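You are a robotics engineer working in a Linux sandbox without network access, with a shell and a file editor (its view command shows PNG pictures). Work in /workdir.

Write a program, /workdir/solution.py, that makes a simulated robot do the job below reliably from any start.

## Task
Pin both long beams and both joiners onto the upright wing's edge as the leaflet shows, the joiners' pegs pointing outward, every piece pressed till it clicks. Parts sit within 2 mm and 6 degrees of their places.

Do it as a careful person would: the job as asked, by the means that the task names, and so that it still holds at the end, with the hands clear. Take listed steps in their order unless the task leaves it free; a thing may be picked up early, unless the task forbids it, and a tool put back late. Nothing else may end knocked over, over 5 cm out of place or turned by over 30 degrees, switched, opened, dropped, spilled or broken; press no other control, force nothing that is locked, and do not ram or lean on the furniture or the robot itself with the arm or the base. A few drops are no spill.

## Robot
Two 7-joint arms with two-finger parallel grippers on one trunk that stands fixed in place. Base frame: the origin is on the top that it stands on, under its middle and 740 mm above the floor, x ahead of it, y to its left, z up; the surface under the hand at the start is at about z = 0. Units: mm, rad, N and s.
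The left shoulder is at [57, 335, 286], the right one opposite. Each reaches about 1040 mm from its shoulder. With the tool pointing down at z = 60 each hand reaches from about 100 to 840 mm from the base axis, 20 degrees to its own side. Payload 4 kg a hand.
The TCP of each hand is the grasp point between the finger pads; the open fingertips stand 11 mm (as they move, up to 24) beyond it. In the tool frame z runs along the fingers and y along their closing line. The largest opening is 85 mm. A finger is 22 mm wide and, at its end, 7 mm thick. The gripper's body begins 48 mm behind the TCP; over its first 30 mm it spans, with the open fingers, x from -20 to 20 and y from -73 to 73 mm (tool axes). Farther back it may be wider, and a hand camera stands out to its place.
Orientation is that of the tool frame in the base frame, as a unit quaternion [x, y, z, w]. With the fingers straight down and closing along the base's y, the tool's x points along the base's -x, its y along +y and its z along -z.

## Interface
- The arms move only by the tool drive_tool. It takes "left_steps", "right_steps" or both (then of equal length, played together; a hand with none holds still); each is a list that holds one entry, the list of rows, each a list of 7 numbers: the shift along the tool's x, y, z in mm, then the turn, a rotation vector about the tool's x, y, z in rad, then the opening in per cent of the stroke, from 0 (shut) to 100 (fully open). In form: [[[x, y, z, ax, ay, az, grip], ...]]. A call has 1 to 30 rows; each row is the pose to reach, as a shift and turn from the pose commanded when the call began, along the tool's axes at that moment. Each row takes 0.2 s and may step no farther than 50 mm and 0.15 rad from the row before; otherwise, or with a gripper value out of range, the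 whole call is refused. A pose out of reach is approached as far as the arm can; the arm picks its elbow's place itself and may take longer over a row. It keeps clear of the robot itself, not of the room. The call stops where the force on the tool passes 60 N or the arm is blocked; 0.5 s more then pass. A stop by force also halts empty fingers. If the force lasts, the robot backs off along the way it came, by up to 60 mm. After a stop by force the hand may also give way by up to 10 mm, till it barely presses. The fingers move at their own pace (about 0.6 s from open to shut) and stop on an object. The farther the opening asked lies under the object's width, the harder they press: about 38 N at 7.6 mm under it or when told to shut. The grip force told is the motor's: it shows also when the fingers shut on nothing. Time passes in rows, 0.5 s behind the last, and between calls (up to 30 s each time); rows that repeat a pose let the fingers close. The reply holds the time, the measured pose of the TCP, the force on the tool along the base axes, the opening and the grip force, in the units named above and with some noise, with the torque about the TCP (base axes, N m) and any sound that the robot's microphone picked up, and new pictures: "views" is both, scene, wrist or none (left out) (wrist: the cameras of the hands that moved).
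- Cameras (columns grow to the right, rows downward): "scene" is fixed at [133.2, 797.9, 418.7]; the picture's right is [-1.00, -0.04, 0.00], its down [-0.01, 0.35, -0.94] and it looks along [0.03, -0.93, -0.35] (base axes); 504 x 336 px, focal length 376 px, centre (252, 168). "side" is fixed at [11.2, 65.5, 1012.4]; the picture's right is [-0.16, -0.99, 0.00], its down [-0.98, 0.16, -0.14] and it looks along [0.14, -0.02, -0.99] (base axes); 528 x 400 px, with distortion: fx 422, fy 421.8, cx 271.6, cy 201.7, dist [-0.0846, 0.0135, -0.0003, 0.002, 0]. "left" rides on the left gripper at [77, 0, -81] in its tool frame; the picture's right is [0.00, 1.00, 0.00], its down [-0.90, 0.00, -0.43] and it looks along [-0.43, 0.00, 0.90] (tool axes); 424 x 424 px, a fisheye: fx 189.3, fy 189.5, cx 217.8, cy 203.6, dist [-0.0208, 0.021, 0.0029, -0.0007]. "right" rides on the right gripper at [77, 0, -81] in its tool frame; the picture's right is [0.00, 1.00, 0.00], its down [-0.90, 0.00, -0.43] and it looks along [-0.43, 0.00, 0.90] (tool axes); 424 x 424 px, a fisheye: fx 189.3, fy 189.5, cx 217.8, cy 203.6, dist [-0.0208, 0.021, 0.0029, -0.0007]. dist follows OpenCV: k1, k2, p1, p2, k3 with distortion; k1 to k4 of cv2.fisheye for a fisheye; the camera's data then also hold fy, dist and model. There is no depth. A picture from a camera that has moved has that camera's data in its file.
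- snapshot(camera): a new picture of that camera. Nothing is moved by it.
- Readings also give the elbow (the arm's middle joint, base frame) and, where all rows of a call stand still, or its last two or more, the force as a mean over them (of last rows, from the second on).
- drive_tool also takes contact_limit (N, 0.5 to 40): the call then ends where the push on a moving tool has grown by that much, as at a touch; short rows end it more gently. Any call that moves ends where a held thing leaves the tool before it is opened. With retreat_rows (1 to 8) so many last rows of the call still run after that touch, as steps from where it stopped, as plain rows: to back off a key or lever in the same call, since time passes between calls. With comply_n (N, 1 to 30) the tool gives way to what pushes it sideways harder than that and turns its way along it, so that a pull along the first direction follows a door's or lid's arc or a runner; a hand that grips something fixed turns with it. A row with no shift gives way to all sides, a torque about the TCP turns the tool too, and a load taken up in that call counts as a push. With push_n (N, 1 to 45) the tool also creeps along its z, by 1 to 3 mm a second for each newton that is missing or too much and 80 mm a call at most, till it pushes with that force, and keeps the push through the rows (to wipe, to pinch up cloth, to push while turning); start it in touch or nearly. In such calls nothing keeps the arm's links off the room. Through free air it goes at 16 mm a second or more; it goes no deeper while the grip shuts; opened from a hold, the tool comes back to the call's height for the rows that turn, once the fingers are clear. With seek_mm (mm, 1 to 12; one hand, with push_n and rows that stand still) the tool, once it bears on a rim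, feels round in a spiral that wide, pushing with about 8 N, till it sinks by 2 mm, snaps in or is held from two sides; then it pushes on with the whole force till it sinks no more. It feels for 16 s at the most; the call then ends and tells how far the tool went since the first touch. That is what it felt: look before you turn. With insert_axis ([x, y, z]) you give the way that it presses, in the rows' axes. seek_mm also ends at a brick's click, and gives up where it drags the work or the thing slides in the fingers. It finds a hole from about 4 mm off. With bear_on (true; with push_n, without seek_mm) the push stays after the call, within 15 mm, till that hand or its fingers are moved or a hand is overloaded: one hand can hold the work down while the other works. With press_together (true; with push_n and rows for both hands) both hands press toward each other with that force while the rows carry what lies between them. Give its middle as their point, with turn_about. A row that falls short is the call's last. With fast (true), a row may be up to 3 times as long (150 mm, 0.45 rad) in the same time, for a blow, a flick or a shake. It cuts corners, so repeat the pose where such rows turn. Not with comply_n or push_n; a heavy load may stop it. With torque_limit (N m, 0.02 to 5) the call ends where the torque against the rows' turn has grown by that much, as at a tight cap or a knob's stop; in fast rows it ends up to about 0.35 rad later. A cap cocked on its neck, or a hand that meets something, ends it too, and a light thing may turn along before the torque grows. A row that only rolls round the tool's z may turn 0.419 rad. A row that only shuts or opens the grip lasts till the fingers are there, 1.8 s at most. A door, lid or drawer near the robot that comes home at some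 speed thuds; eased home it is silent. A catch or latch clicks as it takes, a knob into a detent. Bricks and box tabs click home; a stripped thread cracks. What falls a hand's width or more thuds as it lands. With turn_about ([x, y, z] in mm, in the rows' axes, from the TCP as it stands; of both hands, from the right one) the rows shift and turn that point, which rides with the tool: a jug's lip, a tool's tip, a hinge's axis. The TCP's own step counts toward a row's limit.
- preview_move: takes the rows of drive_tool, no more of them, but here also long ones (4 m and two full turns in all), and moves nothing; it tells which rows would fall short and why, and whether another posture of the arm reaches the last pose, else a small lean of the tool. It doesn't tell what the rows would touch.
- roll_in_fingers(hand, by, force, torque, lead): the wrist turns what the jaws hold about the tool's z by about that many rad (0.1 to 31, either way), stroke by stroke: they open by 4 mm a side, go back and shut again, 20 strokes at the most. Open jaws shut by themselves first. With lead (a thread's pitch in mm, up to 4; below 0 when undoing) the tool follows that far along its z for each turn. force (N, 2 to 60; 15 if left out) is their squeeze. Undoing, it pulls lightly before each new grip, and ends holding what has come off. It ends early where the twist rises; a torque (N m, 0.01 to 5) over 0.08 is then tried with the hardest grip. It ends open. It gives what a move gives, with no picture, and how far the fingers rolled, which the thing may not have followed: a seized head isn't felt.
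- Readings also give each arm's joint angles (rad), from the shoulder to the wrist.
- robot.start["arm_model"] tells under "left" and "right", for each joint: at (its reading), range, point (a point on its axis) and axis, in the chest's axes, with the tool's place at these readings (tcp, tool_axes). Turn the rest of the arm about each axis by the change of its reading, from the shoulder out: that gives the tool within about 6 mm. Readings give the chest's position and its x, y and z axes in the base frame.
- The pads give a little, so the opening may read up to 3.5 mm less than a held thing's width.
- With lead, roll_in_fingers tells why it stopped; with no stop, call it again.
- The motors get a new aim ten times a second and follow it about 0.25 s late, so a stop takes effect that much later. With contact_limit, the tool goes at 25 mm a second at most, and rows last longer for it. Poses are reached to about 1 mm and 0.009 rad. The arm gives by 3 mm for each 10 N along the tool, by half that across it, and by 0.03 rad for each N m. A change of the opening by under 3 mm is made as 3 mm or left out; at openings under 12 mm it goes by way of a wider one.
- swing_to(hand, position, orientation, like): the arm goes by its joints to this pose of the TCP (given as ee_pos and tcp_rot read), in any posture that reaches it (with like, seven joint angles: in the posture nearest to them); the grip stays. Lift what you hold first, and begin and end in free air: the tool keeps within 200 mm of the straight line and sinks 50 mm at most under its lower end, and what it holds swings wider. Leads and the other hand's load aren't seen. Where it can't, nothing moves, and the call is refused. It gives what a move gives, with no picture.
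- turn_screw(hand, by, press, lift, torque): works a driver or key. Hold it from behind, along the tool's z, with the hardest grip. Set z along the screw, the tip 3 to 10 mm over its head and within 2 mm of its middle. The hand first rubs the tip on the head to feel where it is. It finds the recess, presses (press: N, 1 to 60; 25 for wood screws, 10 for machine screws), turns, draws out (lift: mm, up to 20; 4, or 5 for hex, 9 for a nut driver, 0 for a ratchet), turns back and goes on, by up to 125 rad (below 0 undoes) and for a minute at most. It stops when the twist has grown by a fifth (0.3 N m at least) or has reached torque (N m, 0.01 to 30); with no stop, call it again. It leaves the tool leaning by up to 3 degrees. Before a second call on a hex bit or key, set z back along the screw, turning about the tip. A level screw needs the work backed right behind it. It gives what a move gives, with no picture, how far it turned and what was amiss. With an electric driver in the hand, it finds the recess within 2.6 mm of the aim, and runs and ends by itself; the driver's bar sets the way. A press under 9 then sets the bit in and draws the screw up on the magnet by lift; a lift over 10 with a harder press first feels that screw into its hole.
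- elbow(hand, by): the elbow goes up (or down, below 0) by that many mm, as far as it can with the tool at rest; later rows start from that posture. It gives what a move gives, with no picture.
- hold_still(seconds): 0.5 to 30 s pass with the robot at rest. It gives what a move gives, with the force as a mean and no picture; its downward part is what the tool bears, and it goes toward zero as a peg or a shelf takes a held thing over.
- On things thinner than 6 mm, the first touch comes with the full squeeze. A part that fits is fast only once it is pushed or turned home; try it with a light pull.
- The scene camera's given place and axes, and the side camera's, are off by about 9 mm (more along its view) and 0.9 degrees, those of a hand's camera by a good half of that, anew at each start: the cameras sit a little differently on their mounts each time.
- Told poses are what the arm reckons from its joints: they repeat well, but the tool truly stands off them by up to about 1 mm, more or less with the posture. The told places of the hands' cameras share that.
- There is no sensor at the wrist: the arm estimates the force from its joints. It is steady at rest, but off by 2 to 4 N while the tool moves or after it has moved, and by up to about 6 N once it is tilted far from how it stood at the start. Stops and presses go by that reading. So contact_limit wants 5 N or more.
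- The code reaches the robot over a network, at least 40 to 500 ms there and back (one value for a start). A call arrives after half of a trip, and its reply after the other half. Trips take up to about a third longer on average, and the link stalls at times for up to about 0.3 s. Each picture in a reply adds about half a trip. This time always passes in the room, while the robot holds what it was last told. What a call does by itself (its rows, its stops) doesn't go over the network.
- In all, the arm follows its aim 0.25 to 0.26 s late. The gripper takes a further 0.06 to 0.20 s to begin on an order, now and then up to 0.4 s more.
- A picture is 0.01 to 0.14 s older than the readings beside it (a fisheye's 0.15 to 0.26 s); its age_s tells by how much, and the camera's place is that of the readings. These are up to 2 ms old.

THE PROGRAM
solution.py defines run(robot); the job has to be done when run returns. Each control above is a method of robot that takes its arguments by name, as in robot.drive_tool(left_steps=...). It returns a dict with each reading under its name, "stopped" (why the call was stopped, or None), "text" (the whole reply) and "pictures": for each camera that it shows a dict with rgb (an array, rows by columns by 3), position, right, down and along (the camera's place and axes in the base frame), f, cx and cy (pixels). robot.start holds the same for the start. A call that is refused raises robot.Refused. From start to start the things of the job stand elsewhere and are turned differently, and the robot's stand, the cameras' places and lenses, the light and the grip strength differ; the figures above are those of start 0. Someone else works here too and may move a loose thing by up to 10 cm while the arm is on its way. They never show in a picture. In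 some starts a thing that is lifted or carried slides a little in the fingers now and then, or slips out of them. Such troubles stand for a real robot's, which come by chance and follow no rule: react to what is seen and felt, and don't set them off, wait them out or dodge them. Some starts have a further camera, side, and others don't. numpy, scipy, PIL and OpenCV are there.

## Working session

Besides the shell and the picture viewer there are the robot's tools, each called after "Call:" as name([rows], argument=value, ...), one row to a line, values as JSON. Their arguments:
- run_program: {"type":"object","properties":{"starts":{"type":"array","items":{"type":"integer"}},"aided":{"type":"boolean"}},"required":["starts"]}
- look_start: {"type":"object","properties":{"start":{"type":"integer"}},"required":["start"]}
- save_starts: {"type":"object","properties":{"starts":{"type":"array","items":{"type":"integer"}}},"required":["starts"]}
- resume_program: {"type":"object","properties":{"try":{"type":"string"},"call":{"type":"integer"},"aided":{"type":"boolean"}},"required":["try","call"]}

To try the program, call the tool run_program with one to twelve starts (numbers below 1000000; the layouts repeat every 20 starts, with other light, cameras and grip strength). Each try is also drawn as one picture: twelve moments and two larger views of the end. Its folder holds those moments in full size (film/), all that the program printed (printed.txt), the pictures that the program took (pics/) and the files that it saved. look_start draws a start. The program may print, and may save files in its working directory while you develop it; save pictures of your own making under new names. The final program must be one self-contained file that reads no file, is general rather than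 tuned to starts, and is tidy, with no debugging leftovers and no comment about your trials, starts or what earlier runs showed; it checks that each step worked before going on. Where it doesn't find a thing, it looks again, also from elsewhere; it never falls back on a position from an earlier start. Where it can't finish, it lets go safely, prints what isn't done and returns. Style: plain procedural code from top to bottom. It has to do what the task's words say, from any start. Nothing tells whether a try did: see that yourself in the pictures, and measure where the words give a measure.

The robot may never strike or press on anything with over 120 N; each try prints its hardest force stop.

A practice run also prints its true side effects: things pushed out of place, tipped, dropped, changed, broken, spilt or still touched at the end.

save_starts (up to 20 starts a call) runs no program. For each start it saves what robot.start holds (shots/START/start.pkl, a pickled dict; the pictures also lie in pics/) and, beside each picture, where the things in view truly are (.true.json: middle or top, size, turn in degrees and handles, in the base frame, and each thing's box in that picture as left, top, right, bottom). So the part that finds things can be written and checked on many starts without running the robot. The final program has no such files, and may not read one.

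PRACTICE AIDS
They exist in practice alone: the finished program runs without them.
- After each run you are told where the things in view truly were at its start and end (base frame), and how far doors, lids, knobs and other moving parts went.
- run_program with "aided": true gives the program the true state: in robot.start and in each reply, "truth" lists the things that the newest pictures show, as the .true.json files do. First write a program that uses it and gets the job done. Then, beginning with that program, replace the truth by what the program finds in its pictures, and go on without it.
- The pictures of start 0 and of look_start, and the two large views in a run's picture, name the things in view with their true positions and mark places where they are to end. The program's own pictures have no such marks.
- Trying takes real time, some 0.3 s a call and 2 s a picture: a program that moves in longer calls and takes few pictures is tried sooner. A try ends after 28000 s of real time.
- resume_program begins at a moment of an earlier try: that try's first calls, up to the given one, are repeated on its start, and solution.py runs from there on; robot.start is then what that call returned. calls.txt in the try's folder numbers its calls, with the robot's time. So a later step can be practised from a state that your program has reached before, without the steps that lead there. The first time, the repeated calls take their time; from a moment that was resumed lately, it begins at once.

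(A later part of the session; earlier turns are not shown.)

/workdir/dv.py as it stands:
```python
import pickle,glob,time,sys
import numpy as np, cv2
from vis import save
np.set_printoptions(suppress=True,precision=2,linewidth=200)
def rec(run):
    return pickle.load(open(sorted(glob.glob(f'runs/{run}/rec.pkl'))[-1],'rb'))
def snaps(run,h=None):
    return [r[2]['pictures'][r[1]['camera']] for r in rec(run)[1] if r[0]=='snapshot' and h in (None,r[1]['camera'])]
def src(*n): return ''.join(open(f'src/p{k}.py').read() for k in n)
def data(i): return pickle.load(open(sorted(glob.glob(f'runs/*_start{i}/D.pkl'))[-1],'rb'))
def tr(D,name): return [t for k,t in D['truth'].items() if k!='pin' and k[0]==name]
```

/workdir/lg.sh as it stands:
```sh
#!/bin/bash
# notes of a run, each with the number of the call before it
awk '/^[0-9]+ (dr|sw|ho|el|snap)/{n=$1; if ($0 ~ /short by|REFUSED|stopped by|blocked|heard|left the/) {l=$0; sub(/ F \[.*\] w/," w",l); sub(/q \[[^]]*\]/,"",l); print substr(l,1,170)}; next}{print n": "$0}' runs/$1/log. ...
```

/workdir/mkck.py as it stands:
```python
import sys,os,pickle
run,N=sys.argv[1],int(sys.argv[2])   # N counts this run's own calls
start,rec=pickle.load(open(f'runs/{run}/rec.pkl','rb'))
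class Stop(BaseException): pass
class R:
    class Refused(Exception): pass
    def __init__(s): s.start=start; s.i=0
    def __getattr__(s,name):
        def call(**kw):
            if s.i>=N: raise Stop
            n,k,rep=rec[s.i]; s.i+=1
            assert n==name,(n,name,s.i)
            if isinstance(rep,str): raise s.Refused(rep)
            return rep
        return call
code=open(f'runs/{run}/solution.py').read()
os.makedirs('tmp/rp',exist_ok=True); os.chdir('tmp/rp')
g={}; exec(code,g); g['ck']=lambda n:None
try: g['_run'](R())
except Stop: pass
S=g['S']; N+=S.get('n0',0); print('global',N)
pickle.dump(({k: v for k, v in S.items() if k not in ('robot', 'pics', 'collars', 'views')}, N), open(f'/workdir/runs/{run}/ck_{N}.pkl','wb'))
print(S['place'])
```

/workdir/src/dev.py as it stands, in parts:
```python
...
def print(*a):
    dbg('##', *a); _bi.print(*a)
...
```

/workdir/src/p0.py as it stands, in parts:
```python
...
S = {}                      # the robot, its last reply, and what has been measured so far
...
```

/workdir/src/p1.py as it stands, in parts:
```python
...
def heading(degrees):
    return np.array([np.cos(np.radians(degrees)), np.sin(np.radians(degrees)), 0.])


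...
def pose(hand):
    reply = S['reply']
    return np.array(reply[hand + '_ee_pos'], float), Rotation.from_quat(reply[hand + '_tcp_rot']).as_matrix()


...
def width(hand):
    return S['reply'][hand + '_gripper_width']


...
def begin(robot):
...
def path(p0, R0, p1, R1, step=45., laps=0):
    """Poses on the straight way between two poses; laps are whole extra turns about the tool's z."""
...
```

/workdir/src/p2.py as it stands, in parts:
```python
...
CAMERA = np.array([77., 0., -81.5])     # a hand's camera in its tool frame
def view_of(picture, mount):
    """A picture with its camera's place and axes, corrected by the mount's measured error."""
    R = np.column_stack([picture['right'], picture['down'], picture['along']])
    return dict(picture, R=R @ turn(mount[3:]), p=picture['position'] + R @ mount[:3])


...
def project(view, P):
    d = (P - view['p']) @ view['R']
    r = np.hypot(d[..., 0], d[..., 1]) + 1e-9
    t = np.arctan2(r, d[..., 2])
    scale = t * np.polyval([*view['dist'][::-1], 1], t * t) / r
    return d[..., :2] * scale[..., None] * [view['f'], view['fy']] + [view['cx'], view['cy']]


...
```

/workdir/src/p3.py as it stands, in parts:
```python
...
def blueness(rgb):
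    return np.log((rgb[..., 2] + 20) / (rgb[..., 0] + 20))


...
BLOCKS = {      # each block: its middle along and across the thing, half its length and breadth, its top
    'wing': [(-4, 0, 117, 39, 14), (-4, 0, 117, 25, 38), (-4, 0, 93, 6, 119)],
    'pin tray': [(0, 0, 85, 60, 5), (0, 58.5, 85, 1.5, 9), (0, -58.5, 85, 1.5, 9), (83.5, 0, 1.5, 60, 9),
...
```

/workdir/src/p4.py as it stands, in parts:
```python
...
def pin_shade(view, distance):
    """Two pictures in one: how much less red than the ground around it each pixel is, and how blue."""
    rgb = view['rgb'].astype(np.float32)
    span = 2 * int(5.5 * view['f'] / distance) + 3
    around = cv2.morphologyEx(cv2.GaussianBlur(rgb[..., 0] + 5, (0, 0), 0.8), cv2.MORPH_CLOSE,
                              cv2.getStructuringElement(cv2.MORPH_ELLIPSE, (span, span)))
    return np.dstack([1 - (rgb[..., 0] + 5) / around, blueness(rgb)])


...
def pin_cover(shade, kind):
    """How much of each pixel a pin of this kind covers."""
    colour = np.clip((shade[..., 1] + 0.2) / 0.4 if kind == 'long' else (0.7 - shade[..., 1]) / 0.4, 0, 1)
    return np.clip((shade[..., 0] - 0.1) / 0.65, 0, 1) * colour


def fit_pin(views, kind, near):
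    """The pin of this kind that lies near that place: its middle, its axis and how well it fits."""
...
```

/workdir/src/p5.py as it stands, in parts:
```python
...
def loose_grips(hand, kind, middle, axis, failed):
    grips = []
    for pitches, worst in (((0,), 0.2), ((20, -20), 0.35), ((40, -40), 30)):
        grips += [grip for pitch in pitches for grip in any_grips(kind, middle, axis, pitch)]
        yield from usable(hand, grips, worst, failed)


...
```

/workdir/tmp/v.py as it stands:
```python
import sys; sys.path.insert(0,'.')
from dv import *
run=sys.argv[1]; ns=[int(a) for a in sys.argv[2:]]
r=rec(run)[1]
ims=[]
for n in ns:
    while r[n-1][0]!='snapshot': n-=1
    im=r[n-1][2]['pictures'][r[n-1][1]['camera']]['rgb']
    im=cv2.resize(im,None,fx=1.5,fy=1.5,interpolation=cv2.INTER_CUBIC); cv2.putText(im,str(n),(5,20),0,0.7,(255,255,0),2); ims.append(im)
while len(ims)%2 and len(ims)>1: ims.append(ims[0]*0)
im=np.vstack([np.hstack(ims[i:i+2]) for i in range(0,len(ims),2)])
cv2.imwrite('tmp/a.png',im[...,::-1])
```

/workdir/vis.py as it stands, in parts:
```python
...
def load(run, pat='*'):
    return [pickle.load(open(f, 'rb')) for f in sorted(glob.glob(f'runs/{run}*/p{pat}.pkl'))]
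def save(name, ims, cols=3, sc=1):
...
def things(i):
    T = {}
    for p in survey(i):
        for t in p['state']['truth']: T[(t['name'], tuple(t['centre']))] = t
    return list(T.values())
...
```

View /workdir/tmp/a.png

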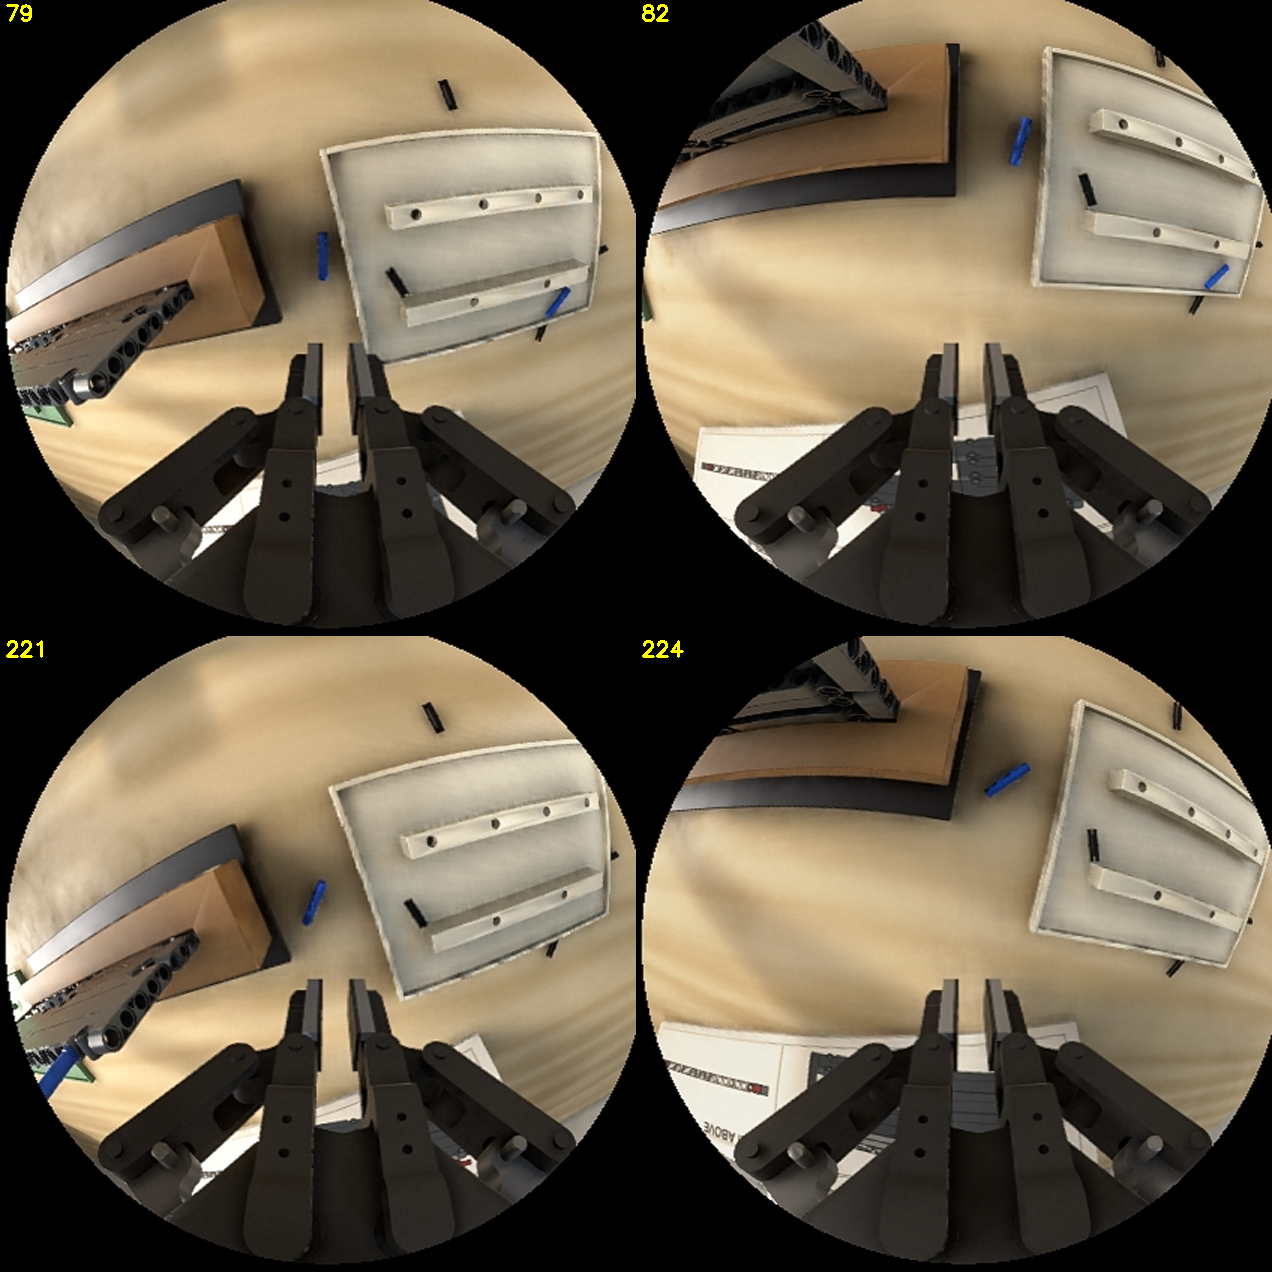

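```bash
cd /workdir && sed -i "s/'wing': \[(-4, 0, 117, 39, 14), (-4, 0, 117, 25, 38), (-4, 0, 93, 6, 119)\]/'wing': [(4.5, 0, 116.5, 38.5, 14), (4.5, 0, 113, 25, 38), (4.5, 0, 92, 5, 119)]/" src/p3.py && grep -n "'wing': " src/p3.py && cat > tmp/feas.py <<'E'
import sys; sys.path.insert(0,'.')
from dv import *
import vis
exec(src(0,1,2,3,4,5,6))
def dbg(*a): LAST[:]=a
LAST=[]
for i in range(20):
    st=pickle.load(open(f'shots/{i}/start.pkl','rb'))
    class R_: start=st
    begin(R_)
    T=vis.things(i)
    try:
        D=data(i); T=T+[t for k,t in D['truth'].items() if k!='pin']
    except Exception as e: pass
    g=lambda n:[t for t in T if t['name']==n][0]
    w=g('upright wing'); S['place']['wing']=(np.array([*w['centre'][:2],102.])-4.5*heading(w['yaw']),w['yaw'])
    w=g('pin tray'); S['place']['pin tray']=(np.array([*w['centre'][:2],19.]),w['yaw'])
    w=g('wing leaflet'); S['place']['leaflet']=(np.array([*w['centre'][:2],8.])-96*heading(w['yaw']+90),w['yaw'])
    pins=[]
    for t in T:
        if t['name'].endswith(' pin') and all(np.linalg.norm(np.array(t['centre'])-u['centre'])>4 for u in pins): pins.append(t)
    print(i,'wing',S['place']['wing'][0][:2],len(pins),end=' | ')
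    for t in pins:
        kind=t['name'].split()[0]; m=np.array(t['centre'],float); ax=heading(t['yaw']+90)
        LAST[:]=['none']
        gr=next(loose_grips('right',kind,m,ax,[]),None)
        r=float(LAST[0].split()[2]) if gr else 99
        if r>0.4:
            s=LAST[0]; LAST[:]=['none']; next(loose_grips('left',kind,m,ax,[]),None)
            print('\n    ',kind,m,'R:',s,'L:',LAST[0],end='')
    print()
E
python tmp/feas.py
```

```text
103:    'wing': [(4.5, 0, 116.5, 38.5, 14), (4.5, 0, 113, 25, 38), (4.5, 0, 92, 5, 119)],
0 wing [200.   -5.5] 6 | 
     short [167. 239.   8.] R: grip risk 0.41 side -171 pitch 0 open 20 L: none
     short [208. 314.   3.] R: grip risk 1.46 side 99 pitch 0 open 19 L: grip risk 10.73 side -44 pitch -40 open 12
     short [250. 198.   8.] R: grip risk 0.72 side -171 pitch 0 open 22 L: none
1 wing [200.   -5.5] 6 | 
     long [266. 277.   8.] R: grip risk 0.76 side 0 pitch 0 open 25 L: grip risk 10.87 side 29 pitch -40 open 30
2 wing [200.  -55.5] 6 | 
     long [268. 208.   8.] R: grip risk 0.54 side 0 pitch 0 open 29 L: grip risk 4.62 side 0 pitch -20 open 29
     short [254. 249.   8.] R: grip risk 1.08 side 90 pitch 20 open 23 L: grip risk 1.08 side 90 pitch 20 open 23
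3 wing [250.  -55.5] 6 | 
     short [206. 228.   3.] R: grip risk 5.25 side 0 pitch 0 open 22 L: grip risk 8.58 side 0 pitch -20 open 22
     short [223. 108.   8.] R: grip risk 3.29 side -12 pitch 40 open 14 L: grip risk 3.32 side 158 pitch 40 open 12
4 wing [250.   94.5] 6 | 
     long [310. 265.   8.] R: grip risk 0.56 side -3 pitch 0 open 30 L: grip risk 0.74 side -3 pitch -20 open 30
     long [225. 359.   8.] R: grip risk 1.39 side -3 pitch 0 open 26 L: grip risk 27.25 side -3 pitch -20 open 26
     short [240. 255.   8.] R: grip risk 1.70 side 87 pitch 0 open 13 L: none
5 wing [200.  -55.5] 6 | 
6 wing [250.   44.5] 6 | 
     short [219. 257.   8.] R: grip risk 0.80 side 0 pitch 0 open 22 L: grip risk 1.89 side 2 pitch -20 open 22
     short [219. 342.   8.] R: grip risk 0.48 side 180 pitch 0 open 23 L: grip risk 0.75 side -6 pitch -40 open 23
7 wing [200.   44.5] 6 | 
     long [260. 276.   8.] R: grip risk 0.72 side -172 pitch 0 open 15 L: grip risk 22.90 side 8 pitch -20 open 15
     short [152. 361.   3.] R: grip risk 1.78 side -28 pitch -20 open 21 L: grip risk 0.94 side 12 pitch -40 open 14
8 wing [250.   44.5] 6 | 
     long [318. 343.  10.] R: grip risk 0.48 side 55 pitch 20 open 30 L: grip risk 0.60 side -125 pitch 20 open 30
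9 wing [250.  -55.5] 6 | 
     short [245.  89.   3.] R: grip risk 1.78 side 90 pitch 0 open 21 L: none
     short [273. 241.   8.] R: grip risk 0.45 side -42 pitch -40 open 22 L: grip risk 0.45 side -42 pitch -40 open 22
10 wing [200.   44.5] 6 | 
11 wing [ 200.  -105.5] 6 | 
12 wing [250.  -55.5] 6 | 
     long [312. 132.   8.] R: grip risk 0.68 side 0 pitch 0 open 22 L: grip risk 14.53 side 20 pitch 20 open 15
13 wing [250.  -55.5] 6 | 
     short [301. 262.   8.] R: grip risk 0.43 side 81 pitch 20 open 14 L: grip risk 0.34 side 81 pitch 40 open 14
14 wing [250.  -55.5] 7 | 
     short [236. 176.   8.] R: grip risk 0.68 side 180 pitch 0 open 23 L: grip risk 21.33 side 180 pitch 20 open 23
     short [240.  90.   3.] R: grip risk 1.56 side 90 pitch 0 open 22 L: none
15 wing [250.   44.5] 6 | 
     short [321. 343.   8.] R: grip risk 2.15 side 110 pitch 40 open 12 L: grip risk 2.15 side 110 pitch 40 open 12
     short [290. 207.   8.] R: grip risk 0.54 side -79 pitch 0 open 21 L: grip risk 2.05 side 101 pitch 20 open 21
16 wing [200.   -5.5] 6 | 
     short [257. 231.   8.] R: grip risk 0.48 side 0 pitch 0 open 22 L: none
17 wing [250.   -5.5] 6 | 
     short [232. 293.   8.] R: grip risk 0.93 side -58 pitch -20 open 14 L: grip risk 0.93 side -58 pitch -20 open 14
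18 wing [ 200.  -105.5] 6 | 
     long [179.  97.   8.] R: grip risk 2.58 side -132 pitch 40 open 30 L: grip risk 3.98 side -142 pitch 20 open 30
     long [190. 210.   8.] R: grip risk 0.66 side -7 pitch 0 open 25 L: grip risk 5.14 side -27 pitch -20 open 29
19 wing [250.  -55.5] 6 | 
     short [204. 252.   3.] R: grip risk 0.53 side 0 pitch 0 open 23 L: grip risk 1.37 side -5 pitch -20 open 23
     short [256. 114.   8.] R: grip risk 0.78 side 126 pitch -20 open 23 L: grip risk 1.51 side -44 pitch -40 open 23
```

```bash
cd /workdir && python mkck.py 031_start1 82 && cat > tmp/f1.py <<'E'
import sys; sys.path.insert(0,'.')
from dv import *
exec(src(0,1,2,3,4,5,6))
def dbg(*a): print(*a)
d,n=pickle.load(open('runs/031_start1/ck_82.pkl','rb')); S.update(d)
st,r=rec('031_start1')
def view(n):
    rep=r[n-2][2]; h=r[n-1][1]['camera']; S['reply']=rep; p,R=pose(h)
    return view_of(dict(r[n-1][2]['pictures'][h], position=p + R @ CAMERA, opening=width(h), tool=(p, R)), S['mount'][h])
for lo,hi in ((72,82),(186,199),(214,224)):
    ns=[n for n in range(lo,hi+1) if r[n-1][0]=='snapshot'][-3:]
    V=[view(n) for n in ns]; print(ns,[v['p'].round() for v in V])
    near=np.array([211,133,5.])
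    print(fit_pin(V,'long',near))
    ims=[]
    for v in V:
        q=project(v,near).astype(int); sh=pin_shade(v,np.linalg.norm(v['p']-near)); c=pin_cover(sh,'long')
        sl=np.s_[q[1]-30:q[1]+30,q[0]-30:q[0]+30]
        ims+=[v['rgb'][sl],c[sl]*255]
    if lo==72: save('tmp/a.png',ims,6,4)
E
python tmp/f1.py
```

```text
global 82
{'leaflet': (array([397.,   0.,   8.]), np.float64(-73.5)), 'wing': (array([199.06980963,  -5.00060922, 102.        ]), np.float64(-90.0)), 'pin tray': (array([219.65995102, 229.96989198,  19.        ]), np.float64(-90.2))}
[76, 79, 82] [array([241., 126., 136.]), array([175., 145., 137.]), array([230., 109., 137.])]
(array([210.33, 135.06,  -0.73]), array([-0.79,  0.24, -0.57]), np.float64(0.808673205058419))
[191, 196, 199] [array([240., 124., 138.]), array([174., 146., 137.]), array([235., 113., 137.])]
(array([209.25, 134.99,   1.61]), array([-0.95,  0.24, -0.19]), np.float64(0.8964916081395463))
[218, 221, 224] [array([243., 129., 137.]), array([176., 147., 137.]), array([235., 111., 137.])]
(array([212.97, 127.41,   3.18]), array([-0.74,  0.66,  0.11]), np.float64(0.9609703973573264))
```

View /workdir/tmp/a.png

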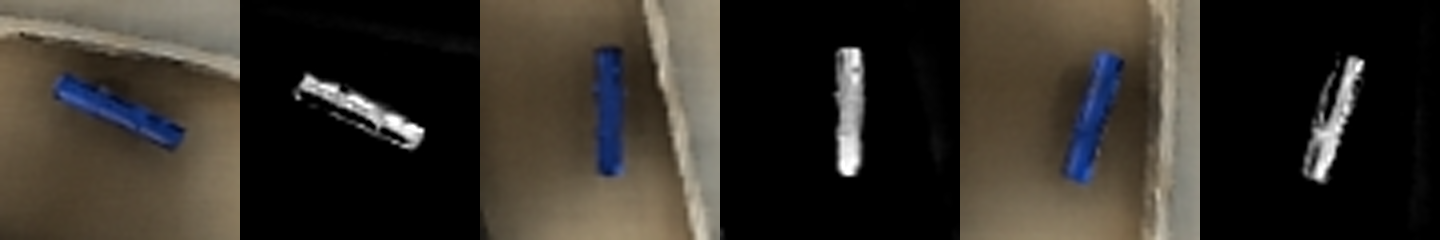

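```bash
cd /workdir && python - <<'E'
def sub(f,a,b):
    s=open(f).read(); assert s.count(a)==1,(f,a,s.count(a)); open(f,'w').write(s.replace(a,b))
sub('src/p4.py',"    return np.dstack([1 - (rgb[..., 0] + 5) / around, blueness(rgb)])","    blue = blueness(rgb)\n    return np.dstack([np.maximum(1 - (rgb[..., 0] + 5) / around, np.minimum(1.5 * blue - 0.3, 0.75)), blue])")
sub('src/p4.py','how much less red than the ground around it each pixel is, and how blue','how much each pixel stands out from the ground as a pin would, and how blue it is')
E
python tmp/f1.py | grep -v "^\["; for s in 3 4; do echo == $s; ./lg.sh 031_start$s | grep -v "collar\|: edge\|slid\|both\|meet\|snap\|rough\|in hand \[ *-\?[0-9.]* *-\?[0-9.]* *-[12]" | cut -c1-125; done
```

```text
(array([209.69, 134.91,   2.49]), array([-0.96,  0.23,  0.15]), np.float64(0.9566905033001805))
(array([209.21, 134.96,   1.95]), array([-0.95,  0.24, -0.18]), np.float64(0.9691535681642475))
(array([213.07, 127.45,   3.73]), array([-0.74,  0.66,  0.11]), np.float64(0.973502085125845))
== 3
38: wing [249.56980963 -55.25060922 102. ] -89.75 0.7854823
67: CK ===== set_pin ('long',0) 67
70: tray (array([269.73268163,179.63204253,19. ]),(-90)) 0.8764287
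79: pin long [223. 204.1 7.1] [ 0.36 0.93 -0.1 ] 0.98 [([223,205,8],-21,93)]
79: grip risk 0.26 side 180 pitch 0 open 30 [227. 204.1 29.7]
84: touch True [ 0.5 0.1 -1.3]
87: width 6
102: pin long [139.8 210.6 2.2] [ 0.98 -0.03 -0.2 ] 0.97 [([140,210,3],-91,93)]
102: grip risk 0.00 side -2 pitch 0 open 12 [129.9 210.9 24.7]
108: grip risk 0.00 side -2 pitch 0 open 12 [129.9 210.9 24.7]
113: touch True [ 0. 0. -0.4]
116: width 6.5
136: in hand [0.3 0.5] 0.91 [14.2 -0.5] 0 0.97 4.7
155: down (0,0) True 5.5 [ 0.9 -0.3 5.5] [-0.6 1.7 0.8] 4.7
165: pushed -2.5 [ 1.1 -0.6 -0.9] [-1.3 0.8 5.4] 4.7
168: CK ===== set_pin ('long',17) 168
175: tray (array([269.53268163,183.83204253,19. ]),(-90.5)) 0.87149477
184: pin long [247.6 109.1 7.9] [ 0.93 0.29 -0.22] 0.94 [([248,110,8],-74,93)]
184: grip risk 3.25 side -63 pitch 20 open 30 [245.8 112.6 32. ]
189: touch True [0.2 1.2 0.9]
192: width 0
195: tray (array([268.03268163,180.63204253,19. ]),(-91)) 0.8241962
204: pin long [250.4 106.3 9.3] [-0.41 0.88 -0.26] 0.96 [([251,106,10],-168,77)]
204: grip risk 1.07 side 105 pitch -20 open 15 [248.9 112. 32. ]
210: touch True [ 0.1 0.2 -0.5]
213: width 6
228: pin long [119. 107.2 2.2] [-0.27 0.96 0.08] 0.97 [([119,107,3],5,93)]
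228: grip risk 0.00 side -74 pitch 0 open 12 [116.3 116.8 24.7]
242: grip risk 0.00 side -74 pitch 0 open 12 [116.3 116.8 24.7]
247: touch True [ 0.4 0. -0.4]
250: width 6.5
271: in hand [0.5 0.6] 0.93 [13.8 0.6] 0 0.97 4.7
291: down (0,0) True 5.7 [ 0.8 -0.7 5.7] [0.5 0.8 1.4] 4.7
302: pushed -3.1 [ 0.6 -0.4 -0.5] [-1. -1.2 5.3] 4.7
305: CK ===== set_pin ('short',6) 305
312: tray (array([268.33268163,180.93204253,19. ]),(-91.2)) 0.8640043
321: pin short [205.7 227.8 3.1] [0.2 0.98 0.04] 0.92 [([205,228,3],145,96)]
321: grip risk 0.57 side 179 pitch 0 open 23 [196.7 228. 24.7]
326: touch True [ 0.2 0.2 -0.7]
329: width 16.1
344: pin short [128.4 210.1 2.3] [0.22 0.97 0.01] 0.97 [([128,210,3],145,96)]
344: grip risk 0.00 side 77 pitch 0 open 12 [126.4 201.3 24.7]
349: touch True [ 0.7 0.2 -0.6]
352: width 6
372: in hand [0.5 0.9] 0.9 [10.4 -1.8] 0 0.97 4.7
390: down (0,0) True 4.4 [ 0.1 -0.3 4.4] [-1.5 2. 0.4] 4.7
400: pushed -3.6 [ 0.6 -0.8 -0.1] [-1.6 -0.1 5.6] 4.7
403: CK ===== set_pin ('short',11) 403
410: tray (array([268.83268163,180.73204253,19. ]),(-91.2)) 0.86498475
423: pin short [273.1 120.9 7.9] [ 0.59 0.8 -0.13] 0.98 [([273,121,8],-31,84)]
423: grip risk 0.26 side -136 pitch 20 open 14 [274.1 119.8 32. ]
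431: touch True [ 0.3 -0.2 -0.5]
434: width 6.5
449: pin short [124.7 126.3 2.8] [ 0.59 0.81 -0.07] 0.97 [([125,126,3],-58,96)]
449: grip risk 0.00 side 54 pitch 0 open 12 [119.4 119. 24.7]
455: touch True [ 0. 0.4 -0.4]
458: width 6.5
478: in hand [0.2 0.9] 0.91 [9.4 0.4] 0 0.96 4.7
497: down (0,0) True 4.4 [ 0.2 -0.2 4.4] [0.1 0.4 0.9] 4.7
506: pushed -2.8 [ 0.3 -0.7 0.5] [-1.1 1.4 5.8] 4.7
509: CK ===== set_beam (0,4) 509
515: beam [ 314.4 -308.2 20. ] -93.2 0.79 [(B[315,-309,16],-93,0)]
522: width 7.3
540: down (0,0) True 1.7 [ 0.3 -0.2 1.7] [-2. 2.2 1.5] 7.3
552: pushed -7.9 [ 0.7 -0.9 0.1] [-0.2 4.8 19.8] 7.3
555: CK ===== set_joiner (17,0,0) 555
563: joiner [ 236.5 -336.9 20. ] -93.8 0.95 [(J[237,-341,16],-93,0)]
570: width 7.5
578: in hand [array([ 5.6,0.2,21.9])]
582: down (0,0) False 0 [ 0.6 -0.1 0.9] [-0.6 -0.1 3.2] 7.5
592: pushed -8 [ 1.4 -0.1 -0.8] [-1.4 4.5 16.1] 7.3
595: CK ===== set_pin ('short',3) 595
613: pin short [219.7 106.2 9.4] [ 0.97 0.09 -0.21] 0.84 [([220,108,8],-79,96)]
613: grip risk 0.35 side 6 pitch 0 open 12 [210.7 105.3 33.7]
618: touch True [ 0.4 -0.1 -0.7]
621 drR 1039 6 [210.7,105.2,48.1] w 0 q stopped in row 3 (right hand): the held thing left the tool; the commanded pose is no
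621: width 0
624: tray (array([268.63268163,180.73204253,19. ]),(-91)) 0.89107305
633: pin short [219.8 106.1 8.6] [ 0.99 0.11 -0.11] 0.87 [([221,107,8],-79,96)]
633: grip risk 1.84 side -91 pitch 0 open 22 [218.3 105.1 29.7]
640: touch True [-0.2 0. 3.2]
641: width 22.9
644: tray (array([268.13268163,181.03204253,19. ]),(-91.2)) 0.826991
653: pin short [219.3 106.7 8.6] [ 0.99 0.09 -0.12] 0.87 [([221,107,8],-79,96)]
653: grip risk 3.25 side -165 pitch 40 open 14 [228.6 107.7 31.1]
659: touch True [0.6 0.5 3.4]
660: width 12
663: tray (array([268.63268163,181.53204253,19. ]),(-91)) 0.8954856
672: pin short [219.6 106.9 9.7] [ 0.93 0.12 -0.34] 0.86 [([221,107,8],-79,96)]
672: grip risk 1.51 side 177 pitch 0 open 13 [215.6 107.1 33.7]
677: touch True [-0. 0.7 -0.6]
680 drR 1124 6 [215.7,106.4,48.4] w 0 q stopped in row 3 (right hand): the held thing left the tool; the commanded pose is no
680: width 0
683: tray (array([268.63268163,181.73204253,19. ]),(-91.2)) 0.8896213
692: pin short [221.1 106.4 9.2] [-0.97 0.21 -0.1 ] 0.86 [([222,107,8],-101,84)]
692: grip risk 3.32 side -22 pitch 40 open 14 [214.5 109.2 31.1]
700: touch True [-0.1 0.5 3.4]
701: width 12
704: tray (array([268.43268163,181.43204253,19. ]),(-91.2)) 0.8606175
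713: pin short [220.6 105.5 9.2] [-0.97 0.18 -0.13] 0.84 [([222,107,8],-101,84)]
713: grip risk 3.25 side 129 pitch 0 open 20 [221.8 106.4 29.7]
718: touch True [0.4 0.4 3.5]
719: width 20
722: tray (array([270.13268163,182.63204253,19. ]),(-91)) 0.8847925
733: pin short [222.4 106.6 9.7] [-0.97 0.2 -0.11] 0.85 [([223,107,8],-101,84)]
733: grip risk 3.55 side 88 pitch 0 open 23 [222.5 109.6 29.7]
740: touch True [0.8 0.5 3.2]
741: width 22.9
744: tray (array([269.83268163,182.43204253,19. ]),(-91)) 0.87261957
755: pin short [222.5 105.9 9.2] [-0.97 0.21 -0.11] 0.85 [([223,107,8],-101,84)]
755: grip risk 3.47 side -22 pitch 0 open 14 [220.3 108.5 29.7]
760: touch True [-0. -0.1 3.6]
761: width 12
764: tray (array([269.33268163,182.13204253,19. ]),(-90.8)) 0.8599105
776: pin short [316.6 149.9 7.3] [ 1. -0.07 0.04] 0.97 [([316,150,8],-94,96)]
776: grip risk 0.03 side 179 pitch 0 open 12 [311.6 150. 29.7]
781: touch True [ 0.3 -0.5 -0.5]
784: width 6.5
799: pin short [125.8 152.5 2.6] [ 1. 0.04 -0.05] 0.97 [([126,152,3],-94,96)]
799: grip risk 0.00 side 2 pitch 0 open 12 [116.8 152.1 24.7]
805: touch True [-0.2 -0.1 -0.6]
808: width 6
828: in hand [0.2 0.7] 0.91 [10.1 0.2] 0 0.96 4.7
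843: down (0,0) True 7.6 [-0.6 0.1 7.6] [-2. -0.1 1.3] 4.7
847: down (0.9,0) True 7.6 [ 0.2 -1.1 7.6] [-1.3 0.9 3.1] 4.7
851: down (-0.9,0) True 7.4 [-0. 0.9 7.4] [-1.1 -0.6 2.9] 4.7
855: down (0,0.8) True 7.6 [-0.4 -0.1 7.6] [-0.2 -0.6 2.5] 4.7
859: down (0,-0.8) False -0.1 [0.9 0.2 1.1] [0.1 0.6 5.4] 4.7
866: pushed -5.7 [ 0.9 -0.3 -0.5] [-2. 1.9 12.8] 4.7
869: CK ===== set_pin ('short',14) 869
877: tray (array([269.63268163,182.13204253,19. ]),(-91)) 0.8598265
886: pin short [222.4 105.9 9.1] [-0.97 0.21 -0.12] 0.86 [([223,107,8],-101,84)]
886: grip risk 1.93 side -2 pitch -20 open 14 [222.3 104.4 32. ]
891: touch True [ 0.3 0.2 -0.8]
894: width 8.8
909: pin short [127.5 106.5 8.5] [-1. 0.08 0.04] 0.93 [([128,107,8],-104,84)]
909: grip risk 0.00 side -5 pitch 0 open 12 [118.6 107.3 24.7]
913: touch True [-0.3 0. 8.4]
914: width 12
917: tray (array([269.63268163,182.13204253,19. ]),(-91)) 0.4767438
926: pin short [127.5 106.4 9. ] [-1. 0.09 0. ] 0.94 [([128,107,8],-104,84)]
926: grip risk 0.11 side 85 pitch 0 open 22 [127.5 106.4 24.7]
930: touch True [ 0.7 -0.4 8.1]
931: width 22.1
934: tray (array([176.24443013,183.86539075,19. ]),(-91.8)) 0.7345291
944: pin short [128. 106.7 9.1] [-1. 0.09 -0.02] 0.93 [([128,107,8],-104,84)]
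944: grip risk 3.25 side -5 pitch 20 open 12 [126.2 108.4 32. ]
944: grip risk 3.25 side 175 pitch -20 open 12 [126.2 108.4 32. ]
944: grip risk 3.49 side 165 pitch 20 open 14 [132.2 107.1 32. ]
949: touch True [0.5 0.5 2.9]
950: width 12
953: tray (array([176.74443013,184.16539075,19. ]),(-91.8)) 0.837353
962: pin short [127.8 107.2 9.5] [-1. 0.08 0.01] 0.93 [([128,107,8],-104,84)]
962: grip risk 3.91 side -174 pitch 40 open 14 [136.9 108.1 31.1]
967: touch True [-0.2 -0.1 2.9]
968: width 12
971: tray (array([176.54443013,184.36539075,19. ]),(-91.6)) 0.83183825
980: pin short [128. 107.2 8.8] [-1. 0.09 -0.03] 0.93 [([128,107,8],-104,84)]
980: grip risk 3.62 side -92 pitch 0 open 22 [128. 106.2 29.7]
985: touch True [ 0. -0.1 3.4]
986: width 22.1
989: tray (array([176.34443013,184.06539075,19. ]),(-91.69999999999999)) 0.82666045
998: pin short [127.3 107.1 9. ] [-1. 0.07 0.04] 0.92 [([128,107,8],-104,84)]
998: grip risk 4.62 side 6 pitch 0 open 14 [136.2 108. 29.7]
1004: touch True [0.2 0.9 3.5]
1005: width 12
1008: tray (array([176.54443013,183.76539075,19. ]),(-91.69999999999999)) 0.8313221
1017: pin short [127.3 106.3 9.5] [-1. 0.07 0.06] 0.94 [([128,107,8],-104,84)]
1017: grip risk 3.28 side -44 pitch 0 open 20 [125.5 105.9 29.7]
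1022: touch True [-0.2 0.2 3. ]
1023: width 20
1026: tray (array([176.04443013,183.76539075,19. ]),(-91.69999999999999)) 0.84044677
1040: pin short [128. 106.6 9. ] [-1. 0.09 -0.01] 0.94 [([128,107,8],-104,84)]
1040: grip risk 2.30 side -5 pitch 20 open 12 [128.2 108.1 32. ]
1040: grip risk 2.30 side 175 pitch -20 open 12 [128.2 108.1 32. ]
1040: grip risk 2.34 side -5 pitch 40 open 12 [119. 108.9 31.1]
1040: grip risk 2.34 side 175 pitch -40 open 12 [119. 108.9 31.1]
1040: grip risk 2.52 side 165 pitch 20 open 14 [132.2 107. 32. ]
1045: touch True [-0.1 -0.8 -0.6]
1048: width 4.4
1063: pin short [138.4 13. 2.2] [-0.93 0.35 -0.14] 0.96 [([139,13,3],-105,84)]
1063: grip risk 0.00 side -20 pitch 0 open 12 [130. 16.1 24.7]
1071: touch True [ 0.1 0.1 -0.6]
1074: width 6.5
1096: in hand [0.1 0.5] 0.91 [10.4 -0.3] 0 0.96 4.7
1111: down (0,0) False -0.1 [ 0.1 -0.1 1.3] [-0.8 -0.3 4.2] 4.7
1118: pushed -5.7 [ 0.4 -0.6 -0.1] [ 0.6 1.4 13.4] 4.7
1121: CK ===== set_beam (3,10) 1121
1127: beam [ 274.3 -306.6 20. ] -93.2 0.77 [(B[275,-307,16],-93,0)]
1134: width 7.3
1152: down (0,0) False -0.1 [ 0.2 -0.2 1.1] [ 0.5 -0.9 4. ] 7.3
1165: pushed -10.5 [ 0.5 -0.6 -0.3] [-0.5 4.3 21.9] 7.3
1168: CK ===== set_joiner (0,1,180) 1168
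1174: joiner [ 240. -266.3 20. ] -93.2 0.94 [(J[240,-271,16],-93,0)]
1181: width 7.3
1190: in hand [array([ 5.4,0.5,22.3])]
1195: down (0,0) False 0.2 [ 0.5 -0.6 1.5] [-2.1 0.4 4.5] 7.3
1204: pushed -7 [ 1.3 -1.3 0. ] [-0.6 3.5 15.9] 7.3
1207: ## done
== 4
38: wing [249.93019037 94.74939078 102. ] -89.75 0.8098802
67: CK ===== set_pin ('long',0) 67
70: tray (array([261.97671304,325.63020233,19. ]),(-92.8)) 0.87260514
80: pin long [310.7 264.8 9.1] [-0.08 0.99 -0.14] 0.98 [([310,265,8],7,93)]
80: grip risk 0.50 side 177 pitch 0 open 30 [303.7 266.7 29.7]
85: touch False [ 0.1 0.3 -1.5]
88: width 24
105: pin long [127. 210.9 2.3] [-0.06 0.99 -0.12] 0.98 [([127,210,3],7,93)]
105: grip risk 0.00 side -86 pitch 0 open 12 [126.4 220.8 24.7]
111: grip risk 0.01 side -86 pitch 0 open 12 [127. 210.9 24.7]
116: touch True [ 0.5 0. -0.4]
119: width 5.9
134: pin long [120. 209.5 3.2] [-0.06 1. -0.05] 0.98 [([120,209,3],7,93)]
134: grip risk 0.00 side -86 pitch 0 open 12 [119.3 219.5 24.7]
140: grip risk 0.01 side -86 pitch 0 open 12 [120. 209.5 24.7]
145: touch True [ 0.5 0.6 -0.6]
148: width 5.9
163: pin long [120.4 210. 3. ] [-0.06 1. -0.05] 0.97 [([120,209,3],7,93)]
163: grip risk 0.00 side -86 pitch 0 open 12 [119.7 219.9 24.7]
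169: grip risk 0.01 side -86 pitch 0 open 12 [120.4 210. 24.7]
174: touch True [ 0.5 -0.6 -0.3]
177: width 6.4
192: pin long [117.9 208.3 2.3] [-0.01 1. -0.07] 0.98 [([118,208,3],170,93)]
192: grip risk 0.06 side -79 pitch 0 open 15 [117.9 208.3 24.7]
197: touch True [ 0.5 -0.1 -0.6]
200: width 6.4
215: pin long [119.9 210.3 2.8] [-0.17 0.98 -0.03] 0.98 [([120,210,3],-173,93)]
215: grip risk 0.00 side -80 pitch 0 open 12 [118.2 220.2 24.7]
221: grip risk 0.01 side -80 pitch 0 open 12 [119.9 210.3 24.7]
226: touch True [ 0.7 -0.1 -0.4]
229: width 5.9
244: pin long [119.9 209.8 2.6] [-0.18 0.98 -0.02] 0.97 [([120,209,3],179,93)]
244: grip risk 0.00 side -80 pitch 0 open 12 [118.1 219.7 24.7]
250: grip risk 0.01 side -80 pitch 0 open 12 [119.9 209.8 24.7]
255: touch True [ 0.3 0.2 -0.3]
258: width 5.9
273: pin long [123.3 210.8 3.4] [-0.22 0.97 -0.03] 0.98 [([123,210,3],16,93)]
273: grip risk 0.00 side -77 pitch 0 open 12 [121.1 220.6 24.7]
279: grip risk 0.01 side -77 pitch 0 open 12 [123.3 210.8 24.7]
284: touch True [-0.2 0.1 -0.6]
287: width 6.4
306: pin long [225. 358.8 7.1] [ 0.77 0.64 -0.03] 0.97 [([225,359,8],-50,93)]
306: grip risk 1.53 side -3 pitch 0 open 26 [223. 358.9 29.7]
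311: touch False [ 0.2 0.6 -1. ]
314: width 6.4
329: pin long [132.1 149.8 1.9] [ 1. -0.07 -0.01] 0.98 [([133,150,3],-93,93)]
329: grip risk 0.00 side -4 pitch 0 open 12 [122.1 150.5 24.7]
335: grip risk 0.00 side -4 pitch 0 open 12 [122.1 150.5 24.7]
340: touch True [ 0.3 -0.1 -0.4]
343: width 6.4
365: in hand [0.8 1. ] 0.91 [13. -0.2] 0 0.97 4.8
381: down (0,0) True 5.8 [0.6 0.5 5.8] [1.8 0.3 2.2] 4.8
389: pushed -0.6 [ 0.8 -0.4 0.5] [2. 0.5 5.3] 4.8
392: CK ===== set_pin ('long',17) 392
399: tray (array([261.97671304,325.33020233,19. ]),(-92.6)) 0.8885164
414: pin long [120.9 209.3 2.4] [-0.22 0.97 -0.06] 0.98 [([121,210,3],16,93)]
414: grip risk 0.00 side -77 pitch 0 open 12 [118.6 219. 24.7]
420: grip risk 0.01 side -77 pitch 0 open 12 [120.9 209.3 24.7]
425: touch True [ 0.4 -0.4 -0.4]
428: width 6.4
443: pin long [119.6 150.3 2.7] [-0.22 0.97 -0.04] 0.98 [([120,150,3],16,93)]
443: grip risk 0.00 side 103 pitch 0 open 12 [121.8 140.6 24.7]
451: grip risk 0.00 side 103 pitch 0 open 12 [121.8 140.6 24.7]
456: touch True [ 0.4 0. -0.4]
459: width 6.4
480: in hand [0.8 0.8] 0.92 [13.3 -0.5] 0 0.96 4.8
497: down (0,0) True 4.3 [ 0.3 -0.3 4.3] [ 0.8 -1.4 -2. ] 4.8
506: pushed -2.9 [ 0.4 -0.4 0. ] [-0.2 -2.7 3.8] 4.8
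509: CK ===== set_pin ('short',6) 509
516: tray (array([262.27671304,325.33020233,19. ]),(-92.8)) 0.88181543
525: pin short [266. 340.1 7.7] [-0.53 0.83 0.19] 0.97 [([266,341,8],10,96)]
525: grip risk 0.25 side 13 pitch 0 open 23 [263.1 339.5 29.7]
530: touch False [ 0.2 0.7 -1. ]
533: width 16.1
548: pin short [122.6 210.1 3.2] [-0.55 0.82 0.14] 0.98 [([123,211,3],12,96)]
548: grip risk 0.00 side -56 pitch 0 open 12 [117.7 217.6 24.7]
553: touch True [ 0.1 -0.2 -0.2]
556: width 5.9
577: in hand [0.9 0.7] 0.91 [10.3 -0.3] 0 0.97 4.8
594: down (0,0) True 5.8 [ 0.3 -0.2 5.8] [1.1 0.9 2.4] 4.8
604: pushed -2.2 [ 0.6 -0.9 -0.6] [ 0.6 -1. 5.8] 4.8
607: CK ===== set_pin ('short',11) 607
624: pin short [305.3 328.2 7.8] [-0.14 0.97 -0.2 ] 0.97 [([305,329,8],31,96)]
624: grip risk 0.16 side 177 pitch 0 open 23 [305.3 328.2 29.7]
629: touch True [ 0.2 0.9 -0.9]
632: width 16.1
648: pin short [120.6 211. 1.7] [-0.13 0.98 -0.16] 0.98 [([120,210,3],30,96)]
648: grip risk 0.00 side -82 pitch 0 open 12 [119.3 219.9 24.7]
653: touch True [ 0.2 0.4 -0.4]
656: width 6.4
677: in hand [0.9 0.6] 0.91 [9.9 0.4] 0 0.96 4.8
694: down (0,0) False 0.1 [ 0.1 -0.6 1.5] [ 0.5 -2.2 3.6] 4.8
699: pushed -3.9 [ 0.9 -1.1 0.2] [ 1.2 0.1 11.4] 4.8
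702: CK ===== set_beam (0,4) 702
708: beam [ 316.1 -159.4 20. ] -90.4 0.83 [(B[316,-160,16],-90,0)]
715: width 7.3
733: down (0,0) True 14.6 [-0.1 -0.2 14.6] [ 2.1 -0.4 -1.5] 7.3
737: down (0.9,0) True 14.4 [ 0.3 -0.8 14.4] [2.9 0.9 1.5] 7.3
741: down (-0.9,0) False -0.1 [-0.5 0.5 0.9] [2.7 0.3 3.1] 7.3
748: pushed -5.7 [ 0.2 0.1 -0.6] [ 0.9 1.4 16. ] 7.3
751: CK ===== set_joiner (17,0,0) 751
757: joiner [ 239.7 -191.4 20. ] -91 0.92 [(J[240,-196,16],-90,0)]
764: width 7.7
771: in hand [array([ 4.8,0.3,22. ])]
775: down (0,0) True 1.6 [ 0.5 -0.1 1.6] [0.2 1.1 2.8] 7.7
784: pushed -5.6 [ 1. -0.5 0.1] [ 0.3 2.7 16.7] 7.7
787: CK ===== set_pin ('short',3) 787
795: tray (array([262.27671304,327.13020233,19. ]),(-92.5)) 0.89045525
804: pin short [329.8 321.2 2.9] [ 0.72 0.66 -0.2 ] 0.83 [([331,322,3],113,96)]
804: grip risk 0.77 side -2 pitch 0 open 21 [333.8 321. 24.7]
809: touch True [ 0.2 0.3 -0.6]
812: width 6.4
827: pin short [125.8 211.1 3.2] [ 0.96 -0.01 -0.29] 0.97 [([126,212,3],-69,96)]
827: grip risk 0.00 side -1 pitch 0 open 12 [116.8 211.3 24.7]
832: touch True [-0.1 0.1 -0.4]
835: width 5.9
857: in hand [0.8 0.7] 0.91 [10.3 -0.4] 0 0.98 4.8
872: down (0,0) False 0.1 [-0.7 -0.1 1.3] [0.1 0.5 4.1] 4.8
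877: pushed -3.9 [ 0.2 -0.5 0.1] [ 1.3 0.2 11.6] 4.4
880: CK ===== set_pin ('short',14) 880
887: tray (array([262.27671304,327.13020233,19. ]),(-92.5)) 0.88233536
900: pin short [239.9 256.1 7. ] [ 0.46 0.89 -0.07] 0.9 [([240,257,8],171,84)]
900: grip risk 1.71 side 88 pitch 0 open 17 [239.8 254.1 29.7]
905: touch True [0.3 0.1 3.4]
906: width 16.7
909: tray (array([262.47671304,327.13020233,19. ]),(-92.5)) 0.9005397
922: pin short [239.9 256.4 7.7] [ 0.45 0.89 -0.07] 0.89 [([240,257,8],171,84)]
922: grip risk 2.99 side 88 pitch 0 open 17 [239.8 254.4 29.7]
927: touch True [0.4 0.7 3.4]
928: width 16.7
931: tray (array([262.47671304,327.13020233,19. ]),(-92.5)) 0.90789825
944: pin short [240. 256.3 7.5] [ 0.46 0.88 -0.1 ] 0.9 [([240,257,8],170,84)]
944: grip risk 3.68 side 103 pitch 0 open 20 [238.5 256. 29.7]
949: touch True [-0.3 0.2 3.4]
950: width 20
953: tray (array([262.77671304,327.33020233,19. ]),(-92.5)) 0.8964492
964: pin short [240.7 256.9 7.8] [ 0.47 0.87 -0.11] 0.92 [([240,257,8],170,84)]
964: grip risk 3.63 side -39 pitch 0 open 23 [244.6 253.7 29.7]
972: touch True [0.1 0.2 3.2]
973: width 22.9
976: tray (array([262.07671304,327.53020233,19. ]),(-92.5)) 0.8411585
985: pin short [239.9 256.5 8.1] [ 0.46 0.87 -0.19] 0.92 [([240,257,8],170,84)]
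985: grip risk 3.73 side 72 pitch 0 open 14 [236.3 250.3 29.7]
990: touch True [-0.1 0.4 3.5]
991: width 12.1
994: tray (array([262.37671304,327.03020233,19. ]),(-92.5)) 0.9047064
1007: pin short [239.9 256.3 7.9] [ 0.46 0.89 -0.08] 0.9 [([240,257,8],170,84)]
1007: grip risk 4.82 side 103 pitch 0 open 20 [241.5 255.7 29.7]
1012: touch True [0.9 0.3 3. ]
1013: width 20
1016: tray (array([262.87671304,327.23020233,19. ]),(-92.5)) 0.89985996
1027: pin short [240.7 256.9 7.5] [ 0.47 0.87 -0.12] 0.92 [([240,257,8],170,84)]
1027: grip risk 5.30 side 142 pitch 0 open 23 [244.6 253.8 29.7]
1034: touch True [0.2 0.2 3.1]
1035: width 22.9
1038: tray (array([263.07671304,327.73020233,19. ]),(-92.5)) 0.90279996
1047: pin short [240.8 257.2 8. ] [ 0.48 0.88 -0.08] 0.92 [([240,257,8],170,84)]
1047: grip risk 4.66 side 121 pitch -20 open 22 [239.8 258.9 32. ]
1054: touch True [0.5 0.8 0.3]
1057: width 0
1060: tray (array([260.57671304,326.43020233,19. ]),(-93.3)) 0.9112623
1076: pin short [252.6 255.7 8.2] [-0.92 0.34 -0.19] 0.97 [([253,256,8],-116,84)]
1076: grip risk 1.30 side 100 pitch -20 open 22 [252.3 257.7 32. ]
1081: touch True [ 0.1 0.1 -0.8]
1084: width 5.9
1099: pin short [138.9 174.5 2.6] [ 0.19 0.97 -0.16] 0.97 [([139,175,3],163,84)]
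1099: grip risk 0.00 side 79 pitch 0 open 12 [137.2 165.7 24.7]
1104: touch True [-0.2 0.4 -0.6]
1107: width 6.4
1128: in hand [0.6 0.9] 0.92 [10.3 0.1] -3 0.96 4.8
1143: down (0,0) True 5.3 [ 0. -0.6 5.3] [1.2 1.2 0. ] 4.8
1152: pushed -1.9 [ 0. -0.7 0.4] [ 2.3 -0.7 4.3] 4.8
1155: CK ===== set_beam (3,10) 1155
1161: beam [ 276. -159.3 20. ] -90.4 0.83 [(B[276,-160,16],-90,0)]
1168: width 7.3
1186: down (0,0) True 1.4 [0.4 0.1 1.4] [1.9 1.3 0.1] 7.3
1198: pushed -8.2 [ 0.4 -0.2 -0.2] [ 1.1 6. 22.1] 7.3
1201: CK ===== set_joiner (0,1,180) 1201
1207: joiner [ 239.7 -121.2 20. ] -89.8 0.93 [(J[240,-126,16],-90,0)]
1214: width 7.3
1222: in hand [array([ 5.3,-0.3,22. ])]
1227: down (0,0) True 1 [ 0. -0.6 1. ] [ 3.1 1.6 -0.1] 7.3
1235: pushed -5.4 [ 1.3 -0.9 -0.2] [ 0.9 1.3 13.6] 7.3
1238: ## done
```

```bash
cd /workdir && python tmp/v.py 031_start0 472 493 533 639
```

```text
(no output)
```

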